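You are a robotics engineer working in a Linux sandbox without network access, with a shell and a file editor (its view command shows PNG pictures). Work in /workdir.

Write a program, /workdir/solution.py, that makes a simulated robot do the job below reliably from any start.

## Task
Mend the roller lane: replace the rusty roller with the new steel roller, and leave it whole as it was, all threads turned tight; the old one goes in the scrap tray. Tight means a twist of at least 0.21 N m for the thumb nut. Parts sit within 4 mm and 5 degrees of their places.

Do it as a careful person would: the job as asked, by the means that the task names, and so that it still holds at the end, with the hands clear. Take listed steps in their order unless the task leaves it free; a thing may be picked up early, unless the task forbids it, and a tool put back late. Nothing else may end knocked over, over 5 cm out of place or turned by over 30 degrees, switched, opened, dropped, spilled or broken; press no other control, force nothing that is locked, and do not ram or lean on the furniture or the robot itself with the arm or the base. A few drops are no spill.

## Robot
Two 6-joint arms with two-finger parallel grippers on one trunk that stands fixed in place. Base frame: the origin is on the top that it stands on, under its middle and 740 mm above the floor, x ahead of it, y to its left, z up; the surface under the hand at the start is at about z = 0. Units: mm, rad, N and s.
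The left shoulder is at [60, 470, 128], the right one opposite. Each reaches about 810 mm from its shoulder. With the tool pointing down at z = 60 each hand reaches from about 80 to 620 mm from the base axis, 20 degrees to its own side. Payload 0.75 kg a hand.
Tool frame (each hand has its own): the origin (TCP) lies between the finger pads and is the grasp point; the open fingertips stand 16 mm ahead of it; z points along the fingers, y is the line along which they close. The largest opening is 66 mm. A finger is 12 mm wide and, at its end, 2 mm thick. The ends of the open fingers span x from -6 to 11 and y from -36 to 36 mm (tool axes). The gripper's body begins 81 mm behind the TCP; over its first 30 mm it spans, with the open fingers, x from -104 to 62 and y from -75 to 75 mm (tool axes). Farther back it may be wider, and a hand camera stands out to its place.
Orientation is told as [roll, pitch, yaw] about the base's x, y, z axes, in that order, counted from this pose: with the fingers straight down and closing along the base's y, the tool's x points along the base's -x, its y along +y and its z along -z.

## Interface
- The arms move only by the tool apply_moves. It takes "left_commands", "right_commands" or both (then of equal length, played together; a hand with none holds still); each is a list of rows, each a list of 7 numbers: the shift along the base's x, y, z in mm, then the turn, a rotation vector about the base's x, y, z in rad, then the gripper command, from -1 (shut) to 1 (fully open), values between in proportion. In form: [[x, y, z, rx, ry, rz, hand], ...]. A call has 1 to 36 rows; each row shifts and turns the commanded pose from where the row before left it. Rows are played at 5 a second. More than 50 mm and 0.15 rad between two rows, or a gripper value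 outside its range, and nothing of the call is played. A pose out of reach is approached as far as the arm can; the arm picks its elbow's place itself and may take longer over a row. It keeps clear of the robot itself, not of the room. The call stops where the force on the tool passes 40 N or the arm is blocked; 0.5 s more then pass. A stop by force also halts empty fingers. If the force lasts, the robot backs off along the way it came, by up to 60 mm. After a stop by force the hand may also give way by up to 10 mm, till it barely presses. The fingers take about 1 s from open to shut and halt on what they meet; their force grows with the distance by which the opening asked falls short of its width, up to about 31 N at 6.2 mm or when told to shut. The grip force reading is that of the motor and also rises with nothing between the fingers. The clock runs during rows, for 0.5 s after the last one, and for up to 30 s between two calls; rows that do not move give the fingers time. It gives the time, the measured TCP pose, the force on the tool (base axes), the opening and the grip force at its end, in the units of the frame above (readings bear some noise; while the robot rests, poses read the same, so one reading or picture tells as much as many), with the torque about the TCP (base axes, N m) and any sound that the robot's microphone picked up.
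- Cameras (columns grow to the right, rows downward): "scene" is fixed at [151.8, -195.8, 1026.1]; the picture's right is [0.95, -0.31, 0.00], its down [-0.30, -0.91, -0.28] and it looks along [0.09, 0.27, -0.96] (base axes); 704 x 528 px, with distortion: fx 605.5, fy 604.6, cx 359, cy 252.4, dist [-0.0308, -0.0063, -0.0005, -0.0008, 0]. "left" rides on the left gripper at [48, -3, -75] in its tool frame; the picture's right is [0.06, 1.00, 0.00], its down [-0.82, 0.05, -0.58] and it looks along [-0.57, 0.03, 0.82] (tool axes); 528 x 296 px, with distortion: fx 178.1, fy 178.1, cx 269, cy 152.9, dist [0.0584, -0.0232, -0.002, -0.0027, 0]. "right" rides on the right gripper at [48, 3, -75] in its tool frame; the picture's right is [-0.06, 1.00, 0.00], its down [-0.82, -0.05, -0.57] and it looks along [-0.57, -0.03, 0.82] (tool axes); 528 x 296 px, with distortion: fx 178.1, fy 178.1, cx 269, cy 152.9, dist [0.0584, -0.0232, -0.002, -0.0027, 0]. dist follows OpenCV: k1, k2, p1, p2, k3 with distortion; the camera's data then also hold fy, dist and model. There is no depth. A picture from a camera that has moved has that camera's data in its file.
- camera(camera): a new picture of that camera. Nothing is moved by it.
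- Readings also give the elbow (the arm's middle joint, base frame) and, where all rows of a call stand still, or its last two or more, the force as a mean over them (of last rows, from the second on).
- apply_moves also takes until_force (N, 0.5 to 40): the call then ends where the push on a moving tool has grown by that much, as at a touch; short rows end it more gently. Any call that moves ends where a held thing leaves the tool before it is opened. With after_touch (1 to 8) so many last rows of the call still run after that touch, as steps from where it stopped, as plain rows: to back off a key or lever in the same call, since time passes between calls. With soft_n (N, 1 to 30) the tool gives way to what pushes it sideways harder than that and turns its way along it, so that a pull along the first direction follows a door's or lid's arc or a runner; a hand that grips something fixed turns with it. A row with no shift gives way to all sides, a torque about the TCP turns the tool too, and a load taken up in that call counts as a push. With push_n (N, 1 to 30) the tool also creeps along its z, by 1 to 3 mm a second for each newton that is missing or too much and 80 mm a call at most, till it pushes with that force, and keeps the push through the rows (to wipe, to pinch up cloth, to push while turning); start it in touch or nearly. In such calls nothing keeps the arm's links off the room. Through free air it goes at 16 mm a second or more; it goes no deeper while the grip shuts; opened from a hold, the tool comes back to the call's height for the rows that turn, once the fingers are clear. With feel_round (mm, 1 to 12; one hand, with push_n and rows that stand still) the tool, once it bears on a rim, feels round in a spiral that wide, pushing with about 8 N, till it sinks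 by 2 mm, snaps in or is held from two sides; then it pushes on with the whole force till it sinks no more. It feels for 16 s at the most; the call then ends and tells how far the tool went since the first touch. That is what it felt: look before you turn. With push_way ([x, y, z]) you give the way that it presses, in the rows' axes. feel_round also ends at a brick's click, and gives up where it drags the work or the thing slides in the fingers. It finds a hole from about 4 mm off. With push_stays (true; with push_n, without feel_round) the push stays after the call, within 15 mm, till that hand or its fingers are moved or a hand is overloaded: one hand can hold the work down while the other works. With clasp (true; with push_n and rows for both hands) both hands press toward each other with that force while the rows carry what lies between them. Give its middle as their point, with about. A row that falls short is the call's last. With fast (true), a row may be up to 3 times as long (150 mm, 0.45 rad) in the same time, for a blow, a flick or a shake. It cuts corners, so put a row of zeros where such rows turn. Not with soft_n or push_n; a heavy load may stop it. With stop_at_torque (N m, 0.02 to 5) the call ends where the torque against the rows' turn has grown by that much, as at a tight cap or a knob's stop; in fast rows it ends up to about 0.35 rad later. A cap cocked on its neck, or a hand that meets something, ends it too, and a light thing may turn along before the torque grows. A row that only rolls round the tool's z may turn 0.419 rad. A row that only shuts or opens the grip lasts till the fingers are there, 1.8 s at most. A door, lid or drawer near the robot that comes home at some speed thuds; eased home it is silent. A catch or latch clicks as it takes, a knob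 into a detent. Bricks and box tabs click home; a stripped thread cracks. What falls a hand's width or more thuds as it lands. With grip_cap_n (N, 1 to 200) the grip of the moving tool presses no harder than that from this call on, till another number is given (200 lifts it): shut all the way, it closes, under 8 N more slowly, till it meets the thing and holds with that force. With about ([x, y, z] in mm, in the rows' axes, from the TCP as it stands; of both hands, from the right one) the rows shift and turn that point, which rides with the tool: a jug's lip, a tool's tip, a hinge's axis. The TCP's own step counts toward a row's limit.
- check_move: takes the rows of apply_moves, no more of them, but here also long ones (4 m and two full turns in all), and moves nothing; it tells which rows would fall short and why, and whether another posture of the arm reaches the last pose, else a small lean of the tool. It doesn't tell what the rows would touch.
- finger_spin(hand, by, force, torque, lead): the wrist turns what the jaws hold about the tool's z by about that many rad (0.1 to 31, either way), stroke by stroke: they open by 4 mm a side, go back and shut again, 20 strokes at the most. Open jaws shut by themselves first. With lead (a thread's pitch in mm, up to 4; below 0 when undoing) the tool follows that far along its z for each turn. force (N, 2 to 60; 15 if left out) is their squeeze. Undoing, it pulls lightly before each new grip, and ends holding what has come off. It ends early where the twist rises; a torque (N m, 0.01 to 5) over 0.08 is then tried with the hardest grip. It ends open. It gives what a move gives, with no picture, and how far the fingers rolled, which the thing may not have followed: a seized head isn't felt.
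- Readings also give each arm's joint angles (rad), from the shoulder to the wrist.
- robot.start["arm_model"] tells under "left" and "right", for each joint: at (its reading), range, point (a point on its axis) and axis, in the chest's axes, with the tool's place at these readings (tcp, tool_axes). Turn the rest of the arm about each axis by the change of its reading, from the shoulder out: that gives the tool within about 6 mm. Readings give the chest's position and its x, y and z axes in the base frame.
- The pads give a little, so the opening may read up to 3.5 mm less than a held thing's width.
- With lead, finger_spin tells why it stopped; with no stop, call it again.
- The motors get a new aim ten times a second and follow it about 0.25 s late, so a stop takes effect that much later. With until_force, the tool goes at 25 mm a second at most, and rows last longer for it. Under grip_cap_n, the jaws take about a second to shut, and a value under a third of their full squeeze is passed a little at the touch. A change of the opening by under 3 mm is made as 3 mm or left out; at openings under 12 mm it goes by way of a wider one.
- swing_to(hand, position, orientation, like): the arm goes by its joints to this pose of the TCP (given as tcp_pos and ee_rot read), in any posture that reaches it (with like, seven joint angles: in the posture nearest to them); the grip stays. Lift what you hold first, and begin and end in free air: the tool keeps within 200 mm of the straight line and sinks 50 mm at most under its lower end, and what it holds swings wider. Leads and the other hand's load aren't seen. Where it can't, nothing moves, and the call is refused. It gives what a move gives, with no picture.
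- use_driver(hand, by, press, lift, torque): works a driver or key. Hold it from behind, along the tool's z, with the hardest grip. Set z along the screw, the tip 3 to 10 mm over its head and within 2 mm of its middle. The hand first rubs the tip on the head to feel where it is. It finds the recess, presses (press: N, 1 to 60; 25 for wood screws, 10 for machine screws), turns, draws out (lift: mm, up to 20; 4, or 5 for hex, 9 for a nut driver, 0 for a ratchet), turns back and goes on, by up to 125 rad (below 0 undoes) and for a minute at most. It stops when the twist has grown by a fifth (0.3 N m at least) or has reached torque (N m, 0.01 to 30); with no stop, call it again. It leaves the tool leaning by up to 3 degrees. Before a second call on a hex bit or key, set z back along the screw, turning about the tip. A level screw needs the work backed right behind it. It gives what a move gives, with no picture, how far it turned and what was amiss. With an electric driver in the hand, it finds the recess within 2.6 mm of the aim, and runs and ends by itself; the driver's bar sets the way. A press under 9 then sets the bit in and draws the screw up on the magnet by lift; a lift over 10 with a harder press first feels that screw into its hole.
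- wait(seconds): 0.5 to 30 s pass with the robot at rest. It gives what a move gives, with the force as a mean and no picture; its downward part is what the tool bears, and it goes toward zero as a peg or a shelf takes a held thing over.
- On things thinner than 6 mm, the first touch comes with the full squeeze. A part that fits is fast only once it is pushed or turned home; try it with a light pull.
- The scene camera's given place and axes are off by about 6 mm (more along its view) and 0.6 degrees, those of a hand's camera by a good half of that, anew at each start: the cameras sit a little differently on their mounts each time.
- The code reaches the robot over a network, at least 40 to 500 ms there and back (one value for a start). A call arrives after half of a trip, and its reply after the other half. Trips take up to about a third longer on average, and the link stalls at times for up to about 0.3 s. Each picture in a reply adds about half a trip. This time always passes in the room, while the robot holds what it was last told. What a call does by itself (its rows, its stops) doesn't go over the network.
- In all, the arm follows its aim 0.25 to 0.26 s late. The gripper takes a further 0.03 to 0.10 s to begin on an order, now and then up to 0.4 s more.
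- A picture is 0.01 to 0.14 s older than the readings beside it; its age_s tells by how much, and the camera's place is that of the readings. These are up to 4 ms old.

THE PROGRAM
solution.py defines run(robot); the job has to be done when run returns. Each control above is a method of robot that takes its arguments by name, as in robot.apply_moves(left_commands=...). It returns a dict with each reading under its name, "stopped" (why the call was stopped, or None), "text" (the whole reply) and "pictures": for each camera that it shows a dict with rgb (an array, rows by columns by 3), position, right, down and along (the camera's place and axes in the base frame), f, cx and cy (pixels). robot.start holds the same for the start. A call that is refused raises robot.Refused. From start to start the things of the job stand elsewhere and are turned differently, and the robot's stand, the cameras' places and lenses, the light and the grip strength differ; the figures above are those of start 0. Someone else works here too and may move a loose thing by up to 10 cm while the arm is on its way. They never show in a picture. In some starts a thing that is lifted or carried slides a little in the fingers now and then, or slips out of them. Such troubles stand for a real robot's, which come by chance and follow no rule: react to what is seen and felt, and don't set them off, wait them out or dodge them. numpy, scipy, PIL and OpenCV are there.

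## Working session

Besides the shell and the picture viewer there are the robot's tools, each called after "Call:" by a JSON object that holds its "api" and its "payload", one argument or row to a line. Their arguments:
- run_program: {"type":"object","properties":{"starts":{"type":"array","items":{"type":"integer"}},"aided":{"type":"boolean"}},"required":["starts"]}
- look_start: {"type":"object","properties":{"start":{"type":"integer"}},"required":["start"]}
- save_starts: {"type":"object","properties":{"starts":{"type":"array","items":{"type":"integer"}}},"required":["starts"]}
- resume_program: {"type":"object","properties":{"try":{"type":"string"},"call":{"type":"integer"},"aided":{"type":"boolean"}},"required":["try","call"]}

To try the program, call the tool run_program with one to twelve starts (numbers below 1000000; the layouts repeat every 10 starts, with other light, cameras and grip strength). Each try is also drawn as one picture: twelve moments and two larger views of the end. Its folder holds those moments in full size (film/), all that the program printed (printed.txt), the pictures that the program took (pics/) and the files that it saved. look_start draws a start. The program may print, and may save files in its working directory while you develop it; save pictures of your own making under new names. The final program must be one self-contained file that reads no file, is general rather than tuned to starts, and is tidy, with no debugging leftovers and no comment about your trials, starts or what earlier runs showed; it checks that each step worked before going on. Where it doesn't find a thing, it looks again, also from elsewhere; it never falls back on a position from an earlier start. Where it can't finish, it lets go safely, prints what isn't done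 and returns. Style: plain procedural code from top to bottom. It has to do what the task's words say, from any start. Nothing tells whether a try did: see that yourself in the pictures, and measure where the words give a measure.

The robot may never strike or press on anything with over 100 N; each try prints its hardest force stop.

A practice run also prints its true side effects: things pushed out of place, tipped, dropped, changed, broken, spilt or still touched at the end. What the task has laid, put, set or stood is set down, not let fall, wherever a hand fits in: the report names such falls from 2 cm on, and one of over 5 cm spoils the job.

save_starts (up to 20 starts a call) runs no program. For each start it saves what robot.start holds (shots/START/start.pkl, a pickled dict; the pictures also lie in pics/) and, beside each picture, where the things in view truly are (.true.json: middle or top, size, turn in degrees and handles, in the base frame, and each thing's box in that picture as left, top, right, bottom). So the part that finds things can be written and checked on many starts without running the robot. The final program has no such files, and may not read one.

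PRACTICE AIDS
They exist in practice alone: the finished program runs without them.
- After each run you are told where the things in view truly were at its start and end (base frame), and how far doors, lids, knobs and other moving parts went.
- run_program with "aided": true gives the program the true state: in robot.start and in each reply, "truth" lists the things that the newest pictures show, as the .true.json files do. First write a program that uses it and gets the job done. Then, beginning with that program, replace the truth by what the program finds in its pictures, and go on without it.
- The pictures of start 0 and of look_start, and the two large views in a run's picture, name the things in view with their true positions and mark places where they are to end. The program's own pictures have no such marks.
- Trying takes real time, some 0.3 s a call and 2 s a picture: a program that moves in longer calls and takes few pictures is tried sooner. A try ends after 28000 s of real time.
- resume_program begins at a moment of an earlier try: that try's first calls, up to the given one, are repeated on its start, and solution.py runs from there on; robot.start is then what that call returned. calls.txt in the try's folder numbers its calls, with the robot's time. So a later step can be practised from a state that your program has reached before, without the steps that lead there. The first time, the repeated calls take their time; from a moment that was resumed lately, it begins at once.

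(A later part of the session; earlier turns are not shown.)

View /workdir/dev/z.png

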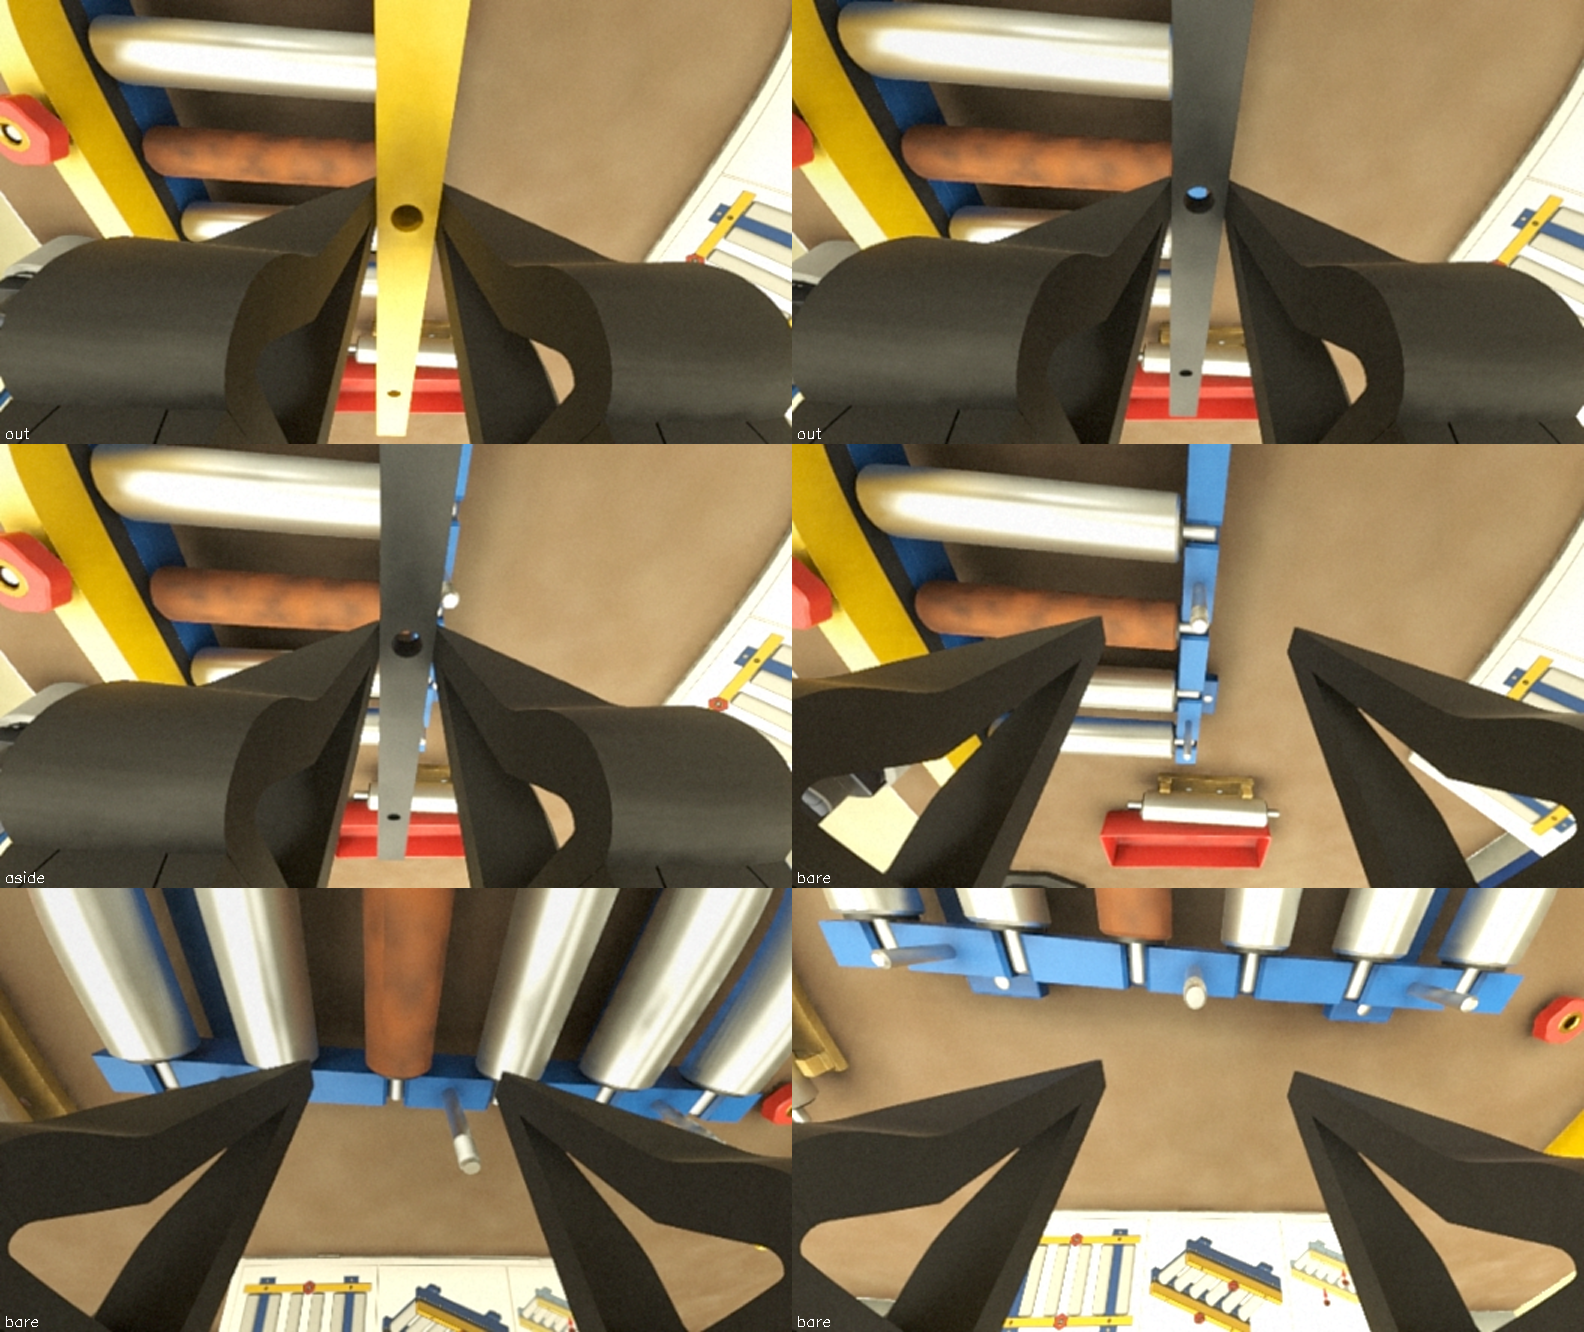

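```bash
cd /workdir; ls; ls src dev runs; wc -l src/*; cat src/a_geom.py src/b_model.py
```

```text
__pycache__
dev
pics
runs
shots
solution.py
src
start0
dev:
base0.py
devtail.py
embed.py
keep.pkl
mk.sh
mounts.pkl
ov.py
ov0.png
ov12.png
ov16.png
ov4.png
ov8.png
show.py
t1.py
t2.py
t3.py
t4.py
v.py
x1.py
x2.py
x3.py
z.png
z.py

runs:
002_start1
003_start7
004_start7
005_start18
005_start2
005_start7
006_start7
007_start7
008_start7

src:
a_geom.py
b_model.py
c_vision.py
d_fingers.py
e_arm.py
   53 src/a_geom.py
   71 src/b_model.py
  191 src/c_vision.py
   65 src/d_fingers.py
  222 src/e_arm.py
  602 total
import cv2
import numpy as np
from scipy.spatial.transform import Rotation

inv = np.linalg.inv
norm = np.linalg.norm
DEG = np.pi / 180


# ---------------------------------------------------------------- poses (4 x 4, mm)

def pose(xyz=(0, 0, 0), turn=(0, 0, 0)):
    T = np.eye(4)
    T[:3, :3] = cv2.Rodrigues(np.array(turn, float))[0]
    T[:3, 3] = xyz
    return T


def flat(x, y, z, yaw=0.0):
    return pose((x, y, z), (0, 0, yaw))


def turn_of(T):
    return Rotation.from_matrix(T[:3, :3]).as_rotvec()


def yaw_of(T):
    return np.arctan2(T[1, 0], T[0, 0])


def apply(T, points):
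    return np.asarray(points, float) @ T[:3, :3].T + T[:3, 3]


def gap(T, base):
    """The shift and the turn (about the base's axes) that lead from base to T."""
    return np.r_[T[:3, 3] - base[:3, 3], turn_of(T @ inv(base))]


def nudged(T, step):
    """T shifted and turned about its own origin by a gap."""
    out = pose(turn=step[3:]) @ T
    out[:3, 3] = T[:3, 3] + step[:3]
    return out


def wrap(angle, period=2 * np.pi):
    return (angle + period / 2) % period - period / 2


def ramp(x, low, high):
    return np.clip((x - low) / (high - low), 0, 1)


# ---------------------------------------------------------------- the things, in mm
# The lane's frame: x along the bars, y along the rollers, z up from the bench.

TABLE, BLUE, YELLOW, RED, RUST, STEEL, BLACK, HOLE = range(8)
CLEAR_EDGE = np.ones((8, 8), bool)

SIDE_Y = 85.5
SLOTS = 55.0 * (np.arange(6) - 2.5)
AXLE_Z, FRAME_TOP, PIN_X = 45.0, 50.0, 110.0


def box(centre, size, stuff):
    return None, np.array(centre, float), np.array(size, float) / 2, stuff


def rod(axis, centre, diameter, length, stuff):
    half = np.full(3, diameter / 2)
    half[axis] = length / 2
    return axis, np.array(centre, float), half, stuff


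def make_body(solids, spacing=4):
    """A body is a list of boxes and rods, with points along their sharp edges."""
    points, tangents = [], []
    for axis, centre, half, _ in solids:
        for k in range(3) if axis is None else [axis]:
            along, u, v = np.roll(np.eye(3), -k, 0)
            if axis is None:
                steps = np.arange(0.5 - half[k], half[k], 1.0)
                for a, b in ((-1, -1), (-1, 1), (1, -1), (1, 1)):
                    points.append(centre + half * (a * u + b * v) + np.outer(steps, along))
                    tangents.append(np.tile(along, (len(steps), 1)))
            else:
                angles = np.linspace(0, 2 * np.pi, max(24, int(6 * half[k - 1])), endpoint=False)[:, None]
                for end in (-1, 1):
                    points.append(centre + half * (end * along + np.cos(angles) * u + np.sin(angles) * v))
                    tangents.append(np.cos(angles) * v - np.sin(angles) * u)
    return {"solids": solids, "points": np.vstack(points), "tangents": np.vstack(tangents), "spacing": spacing}


def shifted(solids, offset):
    return [(axis, centre + offset, half, stuff) for axis, centre, half, stuff in solids]


def roller_solids(stuff, length=146):
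    return [rod(1, (0, 0, 0), 32, length, stuff), rod(1, (0, 0, 0), 8, 184, STEEL)]


def bar_solids(height, stuff):
    return [box((0, 0, 0), (330, 18, height), stuff)]


def frame_solids():
    solids = []
    for y in (-SIDE_Y, SIDE_Y):
        solids.append(box((0, y, 30), (330, 18, 40), BLUE))
    for x in (-PIN_X, PIN_X):
        solids.append(box((x, 0, 5), (36, 221, 10), BLUE))
    return solids


def lane_body(rusty):
    solids = frame_solids()
    for k, x in enumerate(SLOTS):
        solids += shifted(roller_solids(RUST if k == rusty else STEEL), (x, 0, AXLE_Z))
    for y in (-SIDE_Y, SIDE_Y):
        solids += shifted(bar_solids(12, BLACK), (0, y, 56)) + shifted(bar_solids(26, YELLOW), (0, y, 75))
        solids.append(rod(2, (0, y, 96), 29, 16, RED))
    return make_body(solids)
```

```bash
cd /workdir; cat src/c_vision.py src/d_fingers.py
```

```text
# ---------------------------------------------------------------- pictures

def colour_maps(rgb):
    """How much each pixel looks like each material, from 0 to 1."""
    r, g, b = cv2.split(cv2.GaussianBlur(rgb, (0, 0), 0.6))
    warm, green, fade = (r - g) / (r + 4), (g - b) / (r + 8), (r - b) / (r + 4)
    maps = np.zeros((8,) + r.shape, np.float32)
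    maps[BLUE] = ramp((b - r) / (b + 12), 0.12, 0.35)
    maps[YELLOW] = ramp(green, 0.30, 0.40) * ramp(warm, 0.40, 0.30) * ramp(r, 80, 130)
    maps[RED] = ramp(warm, 0.36, 0.48) * ramp(green, 0.22, 0.14) * ramp(r, 45, 80)
    maps[RUST] = ramp(warm, 0.30, 0.38) * ramp(green, 0.10, 0.17) * ramp(r, 35, 60)
    maps[STEEL] = ramp(fade, 0.42, 0.28) * ramp(g, 55, 100) * (1 - maps[BLUE])
    maps[BLACK] = ramp(r, 85, 50) * ramp((r - b) / (r + 10), 0.42, 0.28) * (1 - maps[BLUE])
    maps[TABLE] = ramp((r - b) / (r + 10), 0.27, 0.38) * ramp(warm, 0.09, 0.16) * ramp(warm, 0.40, 0.32) * (1 - maps[YELLOW])
    maps[HOLE] = ramp(r, 150, 90)
    return maps


def make_view(picture):
    rgb = picture["rgb"].astype(np.float32)
    T = np.eye(4)
    T[:3, :3] = Rotation.from_matrix(np.array([picture[k] for k in ("right", "down", "along")]).T).as_matrix()
    T[:3, 3] = picture["position"]
    return {"rgb": rgb, "maps": colour_maps(rgb), "T": T, "free": np.ones(rgb.shape[:2], bool),
            "f": np.array([picture["f"], picture.get("fy", picture["f"])]),
            "c": np.array([picture["cx"], picture["cy"]]),
            "dist": np.array(picture.get("dist", np.zeros(5)), float)}


def distort(view, xy):
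    k1, k2, p1, p2, k3 = view["dist"]
    x, y = xy[..., 0], xy[..., 1]
    r2 = x * x + y * y
    q = np.minimum(r2, 3.2)
    k = 1 + q * (k1 + q * (k2 + q * k3))
    return np.stack([x * k + 2 * p1 * x * y + p2 * (r2 + 2 * x * x), y * k + p1 * (r2 + 2 * y * y) + 2 * p2 * x * y], -1)


def project(view, points):
    """Pixels of points given in the camera's frame."""
    xy = np.clip(points[..., :2] / np.maximum(points[..., 2:], 1e-3), -6, 6)
    return distort(view, xy) * view["f"] + view["c"]


def rays(view, pixels):
    """Directions in the camera's frame (z = 1) that the pixels look along."""
    goal = (np.asarray(pixels, float) - view["c"]) / view["f"]
    xy = goal.copy()
    for _ in range(8):
        xy += goal - distort(view, xy)
    return np.concatenate([xy, np.ones(xy.shape[:-1] + (1,))], -1)


def usable(view, pixels, margin=2):
    height, width = view["free"].shape
    x, y = np.round(pixels[..., 0]).astype(int), np.round(pixels[..., 1]).astype(int)
    inside = (x >= margin) & (x < width - margin) & (y >= margin) & (y < height - margin)
    return inside & view["free"][np.clip(y, 0, height - 1), np.clip(x, 0, width - 1)]


def sample(image, pixels):
    pixels = pixels.astype(np.float32)
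    return cv2.remap(image, pixels[..., 0], pixels[..., 1], cv2.INTER_LINEAR, borderMode=cv2.BORDER_REPLICATE)


def cast(things, directions):
    """Depth, material and number of the first thing that each ray meets. Poses are in the camera's frame."""
    depth = np.full(len(directions), np.inf)
    material = np.full(len(directions), TABLE)
    owner = np.full(len(directions), -1)
    for number, (body, T) in enumerate(things):
        eye = inv(T)[:3, 3]
        d = directions @ T[:3, :3]
        d[np.abs(d) < 1e-9] = 1e-9
        for axis, centre, half, stuff in body["solids"]:
            o = eye - centre
            t0, t1 = (-half - o) / d, (half - o) / d
            near, far = np.minimum(t0, t1).max(1), np.maximum(t0, t1).min(1)
            if axis is not None:
                i, j = (axis + 1) % 3, (axis + 2) % 3
                a, b = d[:, i] ** 2 + d[:, j] ** 2, o[i] * d[:, i] + o[j] * d[:, j]
                square = b * b - a * (o[i] ** 2 + o[j] ** 2 - half[i] ** 2)
                root = np.sqrt(np.maximum(square, 0))
                near = np.maximum(near, np.where(square > 0, (-b - root) / a, np.inf))
                far = np.minimum(far, (-b + root) / a)
            hit = (near < far) & (near > 0) & (near < depth)
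            depth[hit], material[hit], owner[hit] = near[hit], stuff, number
    return depth, material, owner


def outline(body, eye):
    """Points and tangents, about 1 mm apart, on a body's edges and on its cylinders' sides as seen from the eye."""
    points, tangents = [body["points"]], [body["tangents"]]
    for axis, centre, half, _ in body["solids"]:
        if axis is not None and half[axis] > 3:
            along, radius = np.eye(3)[axis], half[axis - 1]
            toward = (eye - centre) * (1 - along)
            share = min(radius / norm(toward), 1.0)
            toward = toward / norm(toward)
            for side in (-1, 1):
                rim = centre + radius * (share * toward + side * np.sqrt(1 - share ** 2) * np.cross(along, toward))
                line = rim + np.outer(np.arange(1 - half[axis], half[axis]), along)
                points.append(line)
                tangents.append(np.tile(along, (len(line), 1)))
    return np.vstack(points), np.vstack(tangents)


def expected_edges(view, body, T, others, spacing):
    """The body's edges that should show in the picture, with the materials on their two sides."""
    points, tangents = outline(body, inv(T)[:3, 3])
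    seen = apply(T, points)
    pixels = project(view, seen)
    keep = np.flatnonzero((seen[:, 2] > 15) & usable(view, pixels, 4))
    points, tangents, seen, pixels = points[keep], tangents[keep], seen[keep], pixels[keep]
    way = project(view, seen + 0.2 * tangents @ T[:3, :3].T) - pixels
    normals = way[:, ::-1] * [1, -1] / (norm(way, axis=1, keepdims=True) + 1e-9)
    things = [(body, T)] + list(others)
    keep = np.flatnonzero(cast(things, seen / seen[:, 2:])[0] > seen[:, 2] - 0.7)
    cells = np.c_[pixels[keep] // spacing, np.round(np.arctan2(*normals[keep].T) / (np.pi / 4)) % 4]
    keep = keep[np.unique(cells, axis=0, return_index=True)[1]] if len(keep) else keep
    points, pixels, normals = points[keep], pixels[keep], normals[keep]
    beside = pixels + np.array([-2.2, -0.3, 0.3, 2.2])[:, None, None] * normals
    stuff = cast(things, rays(view, beside).reshape(-1, 3))[1].reshape(4, -1)
    keep = (stuff[0] == stuff[1]) & (stuff[2] == stuff[3]) & (stuff[1] != stuff[2]) & usable(view, beside).all(0)
    keep &= CLEAR_EDGE[stuff[1], stuff[2]]
    return points[keep], pixels[keep], normals[keep], stuff[1][keep], stuff[2][keep]


def find_edges(view, pixels, normals, before, behind, reach):
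    """How far along its normal each edge truly lies, and whether it was found."""
    steps = np.arange(-reach - 3, reach + 3.01, 0.5)
    line = pixels[:, None] + steps[:, None] * normals[:, None]
    maps = np.array([sample(m, line) for m in view["maps"]])
    rows = np.arange(len(pixels))
    sign = maps[before, rows] - maps[behind, rows]
    side = normals[:, None, ::-1] * [1, -1]
    colour = sum(sample(view["rgb"], line + k * side) for k in (-0.8, 0, 0.8)) / 3
    count = len(steps) - 12
    contrast = sum(sign[:, 6 - k:6 - k + count] - sign[:, 6 + k:6 + k + count] for k in (2, 3, 4, 5)) / 4
    slope = norm(colour[:, 7:7 + count] - colour[:, 5:5 + count], axis=2)
    peak = (slope >= np.roll(slope, 1, 1)) & (slope >= np.roll(slope, -1, 1)) & usable(view, line[:, 6:6 + count])
    peak[:, [0, -1]] = False
    score = np.where(peak, np.minimum(contrast, 1.5) + 0.5 * slope / (slope + 30) - 0.35 * np.abs(steps[6:-6]) / reach, -9)
    best = np.clip(score.argmax(1), 1, count - 2)
    a, b, c = (slope[rows, best + k] for k in (-1, 0, 1))
    offset = steps[6 + best] + 0.5 * np.clip(0.5 * (a - c) / np.minimum(a - 2 * b + c, -1e-6), -1, 1)
    return offset, peak[rows, best] & (contrast[rows, best] > 0.45) & (b > 4)


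def fit(view, body, T0, pivot, spread, others=(), reaches=(10, 6, 4, 3), start=None, riders=()):
    """Refines a body's pose in the camera's frame on the picture's edges.

    T0 is the pose expected; spread is how far it may be off (or the covariance), along and about the axes of pivot.
    others only hide things where they are; riders hide things and move with the body.
    """
    spread = np.asarray(spread, float)
    prior = inv(spread if spread.ndim == 2 else np.diag(spread ** 2))
    back = inv(pivot)
    first = back @ (T0 if start is None else start) @ inv(T0) @ pivot
    x = np.r_[first[:3, 3], turn_of(first)]

    def placed(values):
        return pivot @ pose(values[:3], values[3:]) @ back @ T0

    result = {"T": T0, "share": 0.0, "count": 0, "x": x, "cov": inv(prior)}
    for reach in reaches:
        T = placed(x)
        hiders = list(others) + [(rider, T @ at) for rider, at in riders]
        points, pixels, normals, before, behind = expected_edges(view, body, T, hiders, body["spacing"])
        if len(points) < 8:
            return result
        offset, found = find_edges(view, pixels, normals, before, behind, reach)
        if found.sum() < 8:
            return result
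        points, normals = points[found], normals[found]
        goal = (pixels[found] * normals).sum(1) + offset[found]

        def misses(values):
            return (project(view, apply(placed(values), points)) * normals).sum(1) - goal

        for width in np.geomspace(reach, max(0.25 * reach, 0.6), 5):
            miss = misses(x)
            J = np.array([(misses(x + step) - miss) / step.sum() for step in np.diag([1e-2] * 3 + [1e-4] * 3)]).T
            weight = 0.4 / (1 + (miss / width) ** 2) ** 2
            H = J.T @ (J * weight[:, None]) + prior
            x = x - np.linalg.solve(H, J.T @ (weight * miss) + prior @ x)
        good = np.abs(misses(x)) < 1.2
        result = {"T": placed(x), "share": good.sum() / len(found), "count": int(good.sum()), "x": x, "cov": inv(H)}
    return result


# ---------------------------------------------------------------- the hand cameras

def finger_corners(opening, side):
    """A finger's outline in the tool's frame: near edge, the two corners of the tip, far edge."""
    corners = np.array([[15.27, 17.33, -19.1], [8.83, 0.18, 15.9], [-1.16, -0.1, 15.08], [-15.96, 4.06, -24.92]])
    return (corners + [0, opening / 2, 0]) * [1, side, 1]


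def hide_fingers(view, mount, opening):
    mask = np.zeros(view["free"].shape, np.uint8)
    for side in (-1, 1):
        a, b, c, d = finger_corners(opening, side)
        path = np.array([a + [0, 150 * side, 0], a, b, c, d, c + 1.8 * (d - c)])
        dense = np.vstack([np.linspace(p, q, 12) for p, q in zip(path, path[1:])])
        edge = project(view, apply(inv(mount), dense))
        out = view["c"][0] + 900 * side
        rim = np.vstack([[out, edge[0, 1]], edge, [edge[-1, 0], 900], [out, 900]])
        cv2.fillPoly(mask, [np.round(rim).astype(np.int32)], 1)
    view["free"] = cv2.dilate(mask, np.ones((3, 3), np.uint8)) == 0


def fit_mount(shots, nominal):
    """The camera's true pose in the tool's frame, from the fingers' outlines in (view, opening) pairs."""
    spread = np.array([3, 2.5, 4, 0.004, 0.004, 0.004])
    x = np.zeros(6)

    def mount(values):
        return pose(values[:3]) @ nominal @ pose(turn=values[3:])

    share = 0.0
    for reach in (20, 14, 9, 5, 3, 3):
        marks = []
        for view, opening in shots:
            for side in (-1, 1):
                corners = finger_corners(opening, side)
                for k, along in enumerate((np.linspace(0.1, 0.92, 14), np.linspace(0.25, 0.75, 6), np.linspace(0.08, 0.95, 14))):
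                    edge = corners[k + 1] - corners[k]
                    points = corners[k] + np.outer(along, edge)
                    pixels = project(view, apply(inv(mount(x)), points))
                    way = project(view, apply(inv(mount(x)), points + 0.01 * edge)) - pixels
                    normals = way[:, ::-1] * [-side, side] / norm(way, axis=1, keepdims=True)
                    steps = np.arange(-reach - 1, reach + 1.01, 0.5)
                    red = sample(view["rgb"][:, :, 0], pixels[:, None] + steps[:, None] * normals[:, None])
                    rise = red[:, 4:] - red[:, :-4]
                    rows = np.arange(len(points))
                    best = np.clip((rise / (red[:, 4:] + red[:, :-4] + 30) * (red[:, :-4] < 80)).argmax(1), 1, rise.shape[1] - 2)
                    for _ in range(2):
                        best = np.clip(best + np.argmax([rise[rows, best + j] for j in (-1, 0, 1)], 0) - 1, 1, rise.shape[1] - 2)
                    a, b, c = (rise[rows, best + j] for j in (-1, 0, 1))
                    offset = steps[best + 2] + 0.5 * np.clip(0.5 * (a - c) / np.minimum(a - 2 * b + c, -1e-6), -1, 1)
                    marks.append(np.c_[points, normals, (pixels * normals).sum(1) + offset, b > 15])
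        marks = np.vstack(marks)

        def misses(values):
            return (project(shots[0][0], apply(inv(mount(values)), marks[:, :3])) * marks[:, 3:5]).sum(1) - marks[:, 5]

        for width in np.geomspace(reach, max(0.2 * reach, 0.5), 5):
            miss = misses(x)
            J = np.array([(misses(x + step) - miss) / step.sum() for step in np.diag([1e-2] * 3 + [1e-4] * 3)]).T
            weight = 2 * marks[:, 6] / (1 + (miss / width) ** 2) ** 2
            x = x - np.linalg.solve(J.T @ (J * weight[:, None]) + np.diag(spread ** -2), J.T @ (weight * miss) + x / spread ** 2)
        share = np.mean((np.abs(misses(x)) < 0.8) * marks[:, 6])
    return mount(x), share
```

```bash
cd /workdir; cat src/e_arm.py; cat dev/mk.sh dev/devtail.py dev/v.py dev/embed.py
```

```text
# ---------------------------------------------------------------- the arms
# An arm is a dict. Its joints stick within a dead band round their aim, and its true pose differs from the read
# one by an error that is learnt from the hand camera: joint offsets, a shift of the whole arm and a local rest.

JOINTS = [0, 1, 3, 4, 5, 6]
DEAD_BAND = np.array([3.0, 7.0, 2.5, 2.0, 2.0, 4.0]) / 1000
JOINT_STEP = np.array([1.2, 1.5, 1.5, 2.0, 2.0, 2.5]) / 1000
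LOCAL_ERROR = np.array([1.2, 1.2, 1.2, 0.007, 0.007, 0.007])
FULL_OPENING = 66.0
POINT_DOWN = pose(turn=(0, np.pi, 0))


def make_arm(robot, hand):
    start = robot.start
    model = start["arm_model"][hand]
    chest = np.eye(4)
    chest[:3, 3] = start["chest position"]
    home = np.eye(4)
    home[:3, :3] = Rotation.from_matrix(np.array(model["tool_axes"]).T).as_matrix()
    home[:3, 3] = apply(chest, model["tcp"])
    axes = np.array(model["axis"])[JOINTS]
    spread = np.r_[np.array([1.5, 1.5, 1.5, 3, 3, 3]) * DEG, 9, 9, 4, np.array([0.4, 0.4, 0.7]) * DEG, LOCAL_ERROR]
    arm = {"robot": robot, "hand": hand, "reading": start, "home": home, "at": np.array(model["at"])[JOINTS],
           "axes": axes / norm(axes, axis=1, keepdims=True), "points": apply(chest, model["point"])[JOINTS],
           "range": np.array(model["range"])[JOINTS], "grip": 1.0, "held": None,
           "error": np.zeros(18), "cov": np.diag(spread ** 2)}
    arm["aim"] = joints(arm)
    arm["seen_from"] = read_pose(arm)
    arm["mount"] = inv(read_pose(arm)) @ make_view(start["pictures"][hand])["T"]
    return arm


def reading(arm, name):
    return np.array(arm["reading"][arm["hand"] + "_" + name], float)


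def read_pose(arm):
    T = np.eye(4)
    T[:3, :3] = Rotation.from_euler("xyz", reading(arm, "ee_rot")).as_matrix()
    T = T @ POINT_DOWN
    T[:3, 3] = reading(arm, "tcp_pos")
    return T


def joints(arm):
    return reading(arm, "joint angles")[JOINTS]


def forward(arm, q):
    """The tool's pose as read at these joint angles, and its Jacobian."""
    T = np.eye(4)
    axes, points = np.zeros((6, 3)), np.zeros((6, 3))
    for k in range(6):
        axes[k], points[k] = T[:3, :3] @ arm["axes"][k], apply(T, arm["points"][k])
        step = pose(turn=arm["axes"][k] * (q[k] - arm["at"][k]))
        step[:3, 3] = arm["points"][k] - step[:3, :3] @ arm["points"][k]
        T = T @ step
    T = T @ arm["home"]
    return T, np.c_[np.cross(axes, T[:3, 3] - points), axes].T


def error_terms(T, J):
    whole = np.eye(6)
    whole[:3, 3:] = np.cross(np.eye(3), T[:3, 3] - [300, 0, 0]).T
    return np.c_[J, whole, np.eye(6)]


def true_forward(arm, q):
    T, J = forward(arm, q)
    return nudged(T, error_terms(T, J) @ arm["error"]), J


def where(arm):
    """The best estimate of the tool's true pose."""
    return true_forward(arm, joints(arm))[0]


def solve(arm, goal, q):
    """The joint angles near q that truly put the tool at the goal, or None."""
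    q = np.array(q, float)
    for _ in range(40):
        T, J = true_forward(arm, q)
        miss = gap(goal, T)
        if norm(miss[:3]) < 0.02 and norm(miss[3:]) < 1e-4:
            return q
        step = np.linalg.lstsq(J, miss, rcond=None)[0]
        q += step * min(1, 0.4 / np.abs(step).max())
    return None


def posture(arm, goal, margin=0.06):
    """The joint angles of the usual posture for a pose, or None if it is out of reach."""
    reach = goal[:2, 3] - arm["points"][0, :2]
    q = np.array([np.arctan2(reach[1], reach[0]) * arm["axes"][0, 2], 0.1, 1.5, 0.0, 1.5, 0.0])
    T, J = forward(arm, q)
    turn = T[:3, :3].T @ goal[:3, 0]
    q[5] = np.arctan2(turn[1], turn[0]) * np.sign(J[3:, 5] @ T[:3, 2])
    q = solve(arm, goal, q)
    if q is None:
        return None
    q[5] = wrap(q[5])
    inside = (q > arm["range"][:, 0] + margin) & (q < arm["range"][:, 1] - margin)
    return q if inside.all() and q[2] > 0.35 and q[4] > 0.3 else None


def grip_for(opening):
    return float(np.clip(2 * opening / FULL_OPENING - 1, -1, 1))


def play(arm, aims, **options):
    """Sends the joints' aims through these values, one a row. Returns why the arm stopped early, or None."""
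    rows = []
    before = forward(arm, arm["aim"])[0]
    for q in aims:
        T = forward(arm, q)[0]
        step = gap(T, before)
        parts = int(max(norm(step[:3]) / 48, norm(step[3:]) / 0.145)) + 1
        rows += [[float(v) for v in step / parts] + [arm["grip"]]] * parts
        before = T
    for first in range(0, len(rows), 36):
        arm["reading"] = arm["robot"].apply_moves(**{arm["hand"] + "_commands": rows[first:first + 36]}, **options)
        if arm["reading"]["stopped"]:
            arm["aim"] = joints(arm)
            return arm["reading"]["stopped"]
    arm["aim"] = np.array(aims[-1])
    return None


def follow(arm, path, **options):
    """Leads the joints along a path of angles, each aim set ahead by the dead band."""
    aims, lead, last = [], np.clip(arm["aim"] - joints(arm), -DEAD_BAND, DEAD_BAND), joints(arm)
    for q in path:
        moving = np.abs(q - last) > JOINT_STEP
        lead = np.where(moving, np.sign(q - last) * DEAD_BAND, lead)
        last = np.where(moving, q, last)
        aims.append(q + lead)
    return play(arm, aims, **options)


def line(arm, goal, step=20.0, **options):
    """Moves the tool straight to a pose near by."""
    start, q, path = where(arm), joints(arm), []
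    way = gap(goal, start)
    count = int(max(norm(way[:3]) / step, norm(way[3:]) / 0.1)) + 1
    for k in range(1, count + 1):
        q = solve(arm, nudged(start, way * k / count), q)
        if q is None:
            raise Trouble("a pose is out of the arm's reach")
        path.append(q)
    return follow(arm, path, **options)


def trust_readings(arm):
    """In free air the aim lies within the dead band of where the joints rest."""
    q = joints(arm)
    arm["aim"] = np.clip(arm["aim"], q - DEAD_BAND, q + DEAD_BAND)


def settle(arm, goal, within=1.0, tries=5):
    """Corrects the tool's place in free air. Returns what is left of the miss, in mm."""
    for k in range(tries + 1):
        miss = gap(goal, where(arm))
        left = max(norm(miss[:2]), abs(miss[2]) / 1.5, 80 * norm(miss[3:]))
        if left < within or k == tries:
            return left
        trust_readings(arm)
        line(arm, goal)


def roll(arm, angle, step=0.4, **options):
    """Turns the wrist alone; a positive angle is anticlockwise, seen from above. Returns why it stopped, or None."""
    axis = -forward(arm, arm["aim"])[0][:3, 2]
    count = int(abs(angle) / step) + 1
    row = [0.0, 0.0, 0.0] + [float(v) for v in axis * angle / count] + [arm["grip"]]
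    sense = np.sign(forward(arm, arm["aim"])[1][3:, 5] @ axis)
    arm["reading"] = arm["robot"].apply_moves(**{arm["hand"] + "_commands": [row] * count}, **options)
    arm["aim"][5] += sense * angle
    if arm["reading"]["stopped"]:
        arm["aim"] = joints(arm)
    return arm["reading"]["stopped"]


def set_grip(arm, opening, **options):
    arm["grip"] = grip_for(opening)
    play(arm, [arm["aim"]], **options)
    return float(reading(arm, "opening"))


def take_view(arm):
    view = make_view(arm["robot"].camera(camera=arm["hand"])["pictures"][arm["hand"]])
    hide_fingers(view, arm["mount"], float(reading(arm, "opening")))
    return view


def locate(arm, view, body, at, others=()):
    """Corrects the arm's error from a picture of a body whose pose is known. others are in the tool's frame."""
    T, J = forward(arm, joints(arm))
    terms = error_terms(T, J)
    kept = 0.9 * np.exp(-norm(gap(T, arm["seen_from"]) * [1, 1, 1, 60, 60, 60]) / 150)
    fade = np.r_[np.ones(12), np.full(6, kept)]
    arm["error"] = arm["error"] * fade
    arm["cov"] = arm["cov"] * np.outer(fade, fade) + np.diag(np.r_[np.zeros(12), LOCAL_ERROR ** 2 * (1 - kept ** 2)])
    arm["seen_from"] = T
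    expected = terms @ arm["cov"] @ terms.T
    tool = where(arm)
    eye = inv(tool @ arm["mount"])
    doubt = np.sqrt(np.trace(expected[:3, :3])) + 150 * np.sqrt(np.trace(expected[3:, 3:]))
    reaches = (20, 14, 9, 6, 4, 3) if doubt > 10 else (8, 5, 3, 3)
    hiders = [(thing, inv(arm["mount"]) @ place) for thing, place in others]
    result = fit(view, body, eye @ at, eye @ pose(tool[:3, 3]), expected, hiders, reaches)
    if result["share"] > 0.45 and result["count"] > 40:
        gain = arm["cov"] @ terms.T @ inv(expected)
        arm["error"] = arm["error"] + gain @ gap(at @ inv(result["T"]) @ inv(arm["mount"]), tool)
        arm["cov"] = arm["cov"] - gain @ (expected - result["cov"]) @ gain.T
        return result
    return None


class Trouble(Exception):
    """A step did not work."""

#!/bin/bash
cd /workdir; cat src/[a-y]*.py dev/devtail.py $1 > solution.py; python3 -m py_compile solution.py

# ======== development logging
import pickle as _pk, os as _os, time as _time
_LOG=open('log.txt','w'); _VIEWS=[]
np.set_printoptions(suppress=True,precision=2,linewidth=200)
def log(*a):
    _LOG.write(' '.join(str(np.round(x,2)) if isinstance(x,(float,np.floating)) else str(x) for x in a)+'\n'); _LOG.flush()
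def vec(T): return np.r_[T[:3,3],turn_of(T)/DEG]
def dg(a,b): return gap(a,b)*[1,1,1,1/DEG,1/DEG,1/DEG]
def keep(tag,view,**k):
    d={a:b for a,b in view.items() if a not in('maps','rgb')}; d['rgb']=view['rgb'].astype(np.uint8); d.update(k); d['tag']=tag
    with open('views.pkl','ab') as f: _pk.dump(d,f)
    _VIEWS.append(1); return len(_VIEWS)-1
def brief(arm):
    r=arm['reading']; h=arm['hand']
    return f"t={r['t']} F={r[h+'_force']} T={r[h+'_ft_torque']} o={r[h+'_opening']} g={r[h+'_gripper_force']} stop={r['stopped']}"+(' SOUND '+str([l for l in r['text'].split('\n') if 'sound' in l or 'heard' in l]) if 'sound' in r['text'] or 'heard' in r['text'] else '')
def true_lane_of(T):
    t=[t for t in T if t['name']=='roller lane frame'][0]
    n=np.array([t['centre'] for t in T if t['name']=='steel roller' and t['centre'][2]>40]); n=n[np.argsort(-n[:,1])]
    d=n[-1]-n[0]
    return flat(*t['centre'][:2],0,np.arctan2(d[1],d[0]))
def save_arm(arm,name):
    _pk.dump({k:v for k,v in arm.items() if k not in('robot','reading')},open(name,'wb'))
import sys,pickle,json,time,glob,os
sys.path.insert(0,'/workdir')
for f in sorted(glob.glob('/workdir/src/[a-y]*.py')): exec(compile(open(f).read(),f,'exec'))
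np.set_printoptions(suppress=True,precision=2,linewidth=170)
def overlay(view,things,sc=2.5,crop=None,text='',gamma=0.8,reach=3,others=()):
    im=(255*(view['rgb'][:,:,::-1]/255)**gamma).astype(np.uint8)
    im=cv2.resize(im,None,fx=sc,fy=sc,interpolation=cv2.INTER_CUBIC)
    for i,(b,T) in enumerate(things):
        pts,px,n,a,c=expected_edges(view,b,T,[t for j,t in enumerate(things) if j!=i]+list(others),b['spacing'])
        if len(px)==0: continue
        off,ok=find_edges(view,px,n,a,c,reach)
        for p,nn,o,k in zip(px,n,off,ok):
            q=tuple(((p+0.5)*sc*16-8).astype(int))
            cv2.circle(im,q,18,(0,255,0) if k and abs(o)<1 else ((255,255,0) if k else (255,0,255)),-1,cv2.LINE_AA,4)
    if crop: im=im[int(crop[1]*sc):int(crop[3]*sc),int(crop[0]*sc):int(crop[2]*sc)].copy()
    cv2.putText(im,text,(4,im.shape[0]-6),0,0.5,(255,255,255),1)
    return im
def sheet(ims,cols,out='/workdir/dev/z.png'):
    H=max(i.shape[0] for i in ims);W=max(i.shape[1] for i in ims)
    ims=[cv2.copyMakeBorder(i,0,H-i.shape[0],0,W-i.shape[1],cv2.BORDER_CONSTANT) for i in ims]
    while len(ims)%cols: ims.append(np.zeros_like(ims[0]))
    cv2.imwrite(out,np.vstack([np.hstack(ims[k:k+cols]) for k in range(0,len(ims),cols)]))
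def start(s): return pickle.load(open(f'/workdir/shots/{s}/start.pkl','rb'))
def truth(s):
    T={}
    for c in ['scene','left','right']:
        for t in json.load(open(f'/workdir/shots/{s}/pics/000_{c}.true.json'))['things']:
            if 'centre' in t: T[(t['name'],tuple(t['centre']))]=t
    return list(T.values())
def true_lane(s):
    T=truth(s); t=[t for t in T if t['name']=='roller lane frame'][0]
    n=np.array([t['centre'] for t in T if t['name']=='steel roller' and t['centre'][2]>40]); n=n[np.argsort(-n[:,1])]
    d=n[-1]-n[0]
    return flat(*t['centre'][:2],0,np.arctan2(d[1],d[0]))
def vec(T): return np.r_[T[:3,3],turn_of(T)/DEG]
def tool(r,h='left'):
    T=np.eye(4); T[:3,:3]=Rotation.from_euler('xyz',r[h+'_ee_rot']).as_matrix()@np.diag([-1.,1,-1]); T[:3,3]=r[h+'_tcp_pos']; return T
def views(run):
    out=[]
    if not os.path.exists(run): run=sorted(glob.glob(f'/workdir/runs/{run}*'))[-1]
    with open(run+'/views.pkl','rb') as f:
        while True:
            try: out.append(pickle.load(f))
            except EOFError: break
    return out
def live(d):
    d=dict(d); d['rgb']=d['rgb'].astype(np.float32); d['maps']=colour_maps(d['rgb']); return d
def plain(d,sc=1.0,crop=None,gamma=0.8,text=None):
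    im=(255*(d['rgb'][:,:,::-1]/255)**gamma).astype(np.uint8)
    if crop: im=im[crop[1]:crop[3],crop[0]:crop[2]]
    im=cv2.resize(im,None,fx=sc,fy=sc,interpolation=cv2.INTER_CUBIC)
    cv2.putText(im,text or d.get('tag',''),(4,im.shape[0]-6),0,0.5,(255,255,255),1); return im
import sys,base64,zlib
print("_STATE=%r"%base64.b85encode(zlib.compress(open(sys.argv[1],'rb').read())).decode())
print("def _state():\n    import base64,zlib\n    return _pk.loads(zlib.decompress(base64.b85decode(_STATE)))")
```

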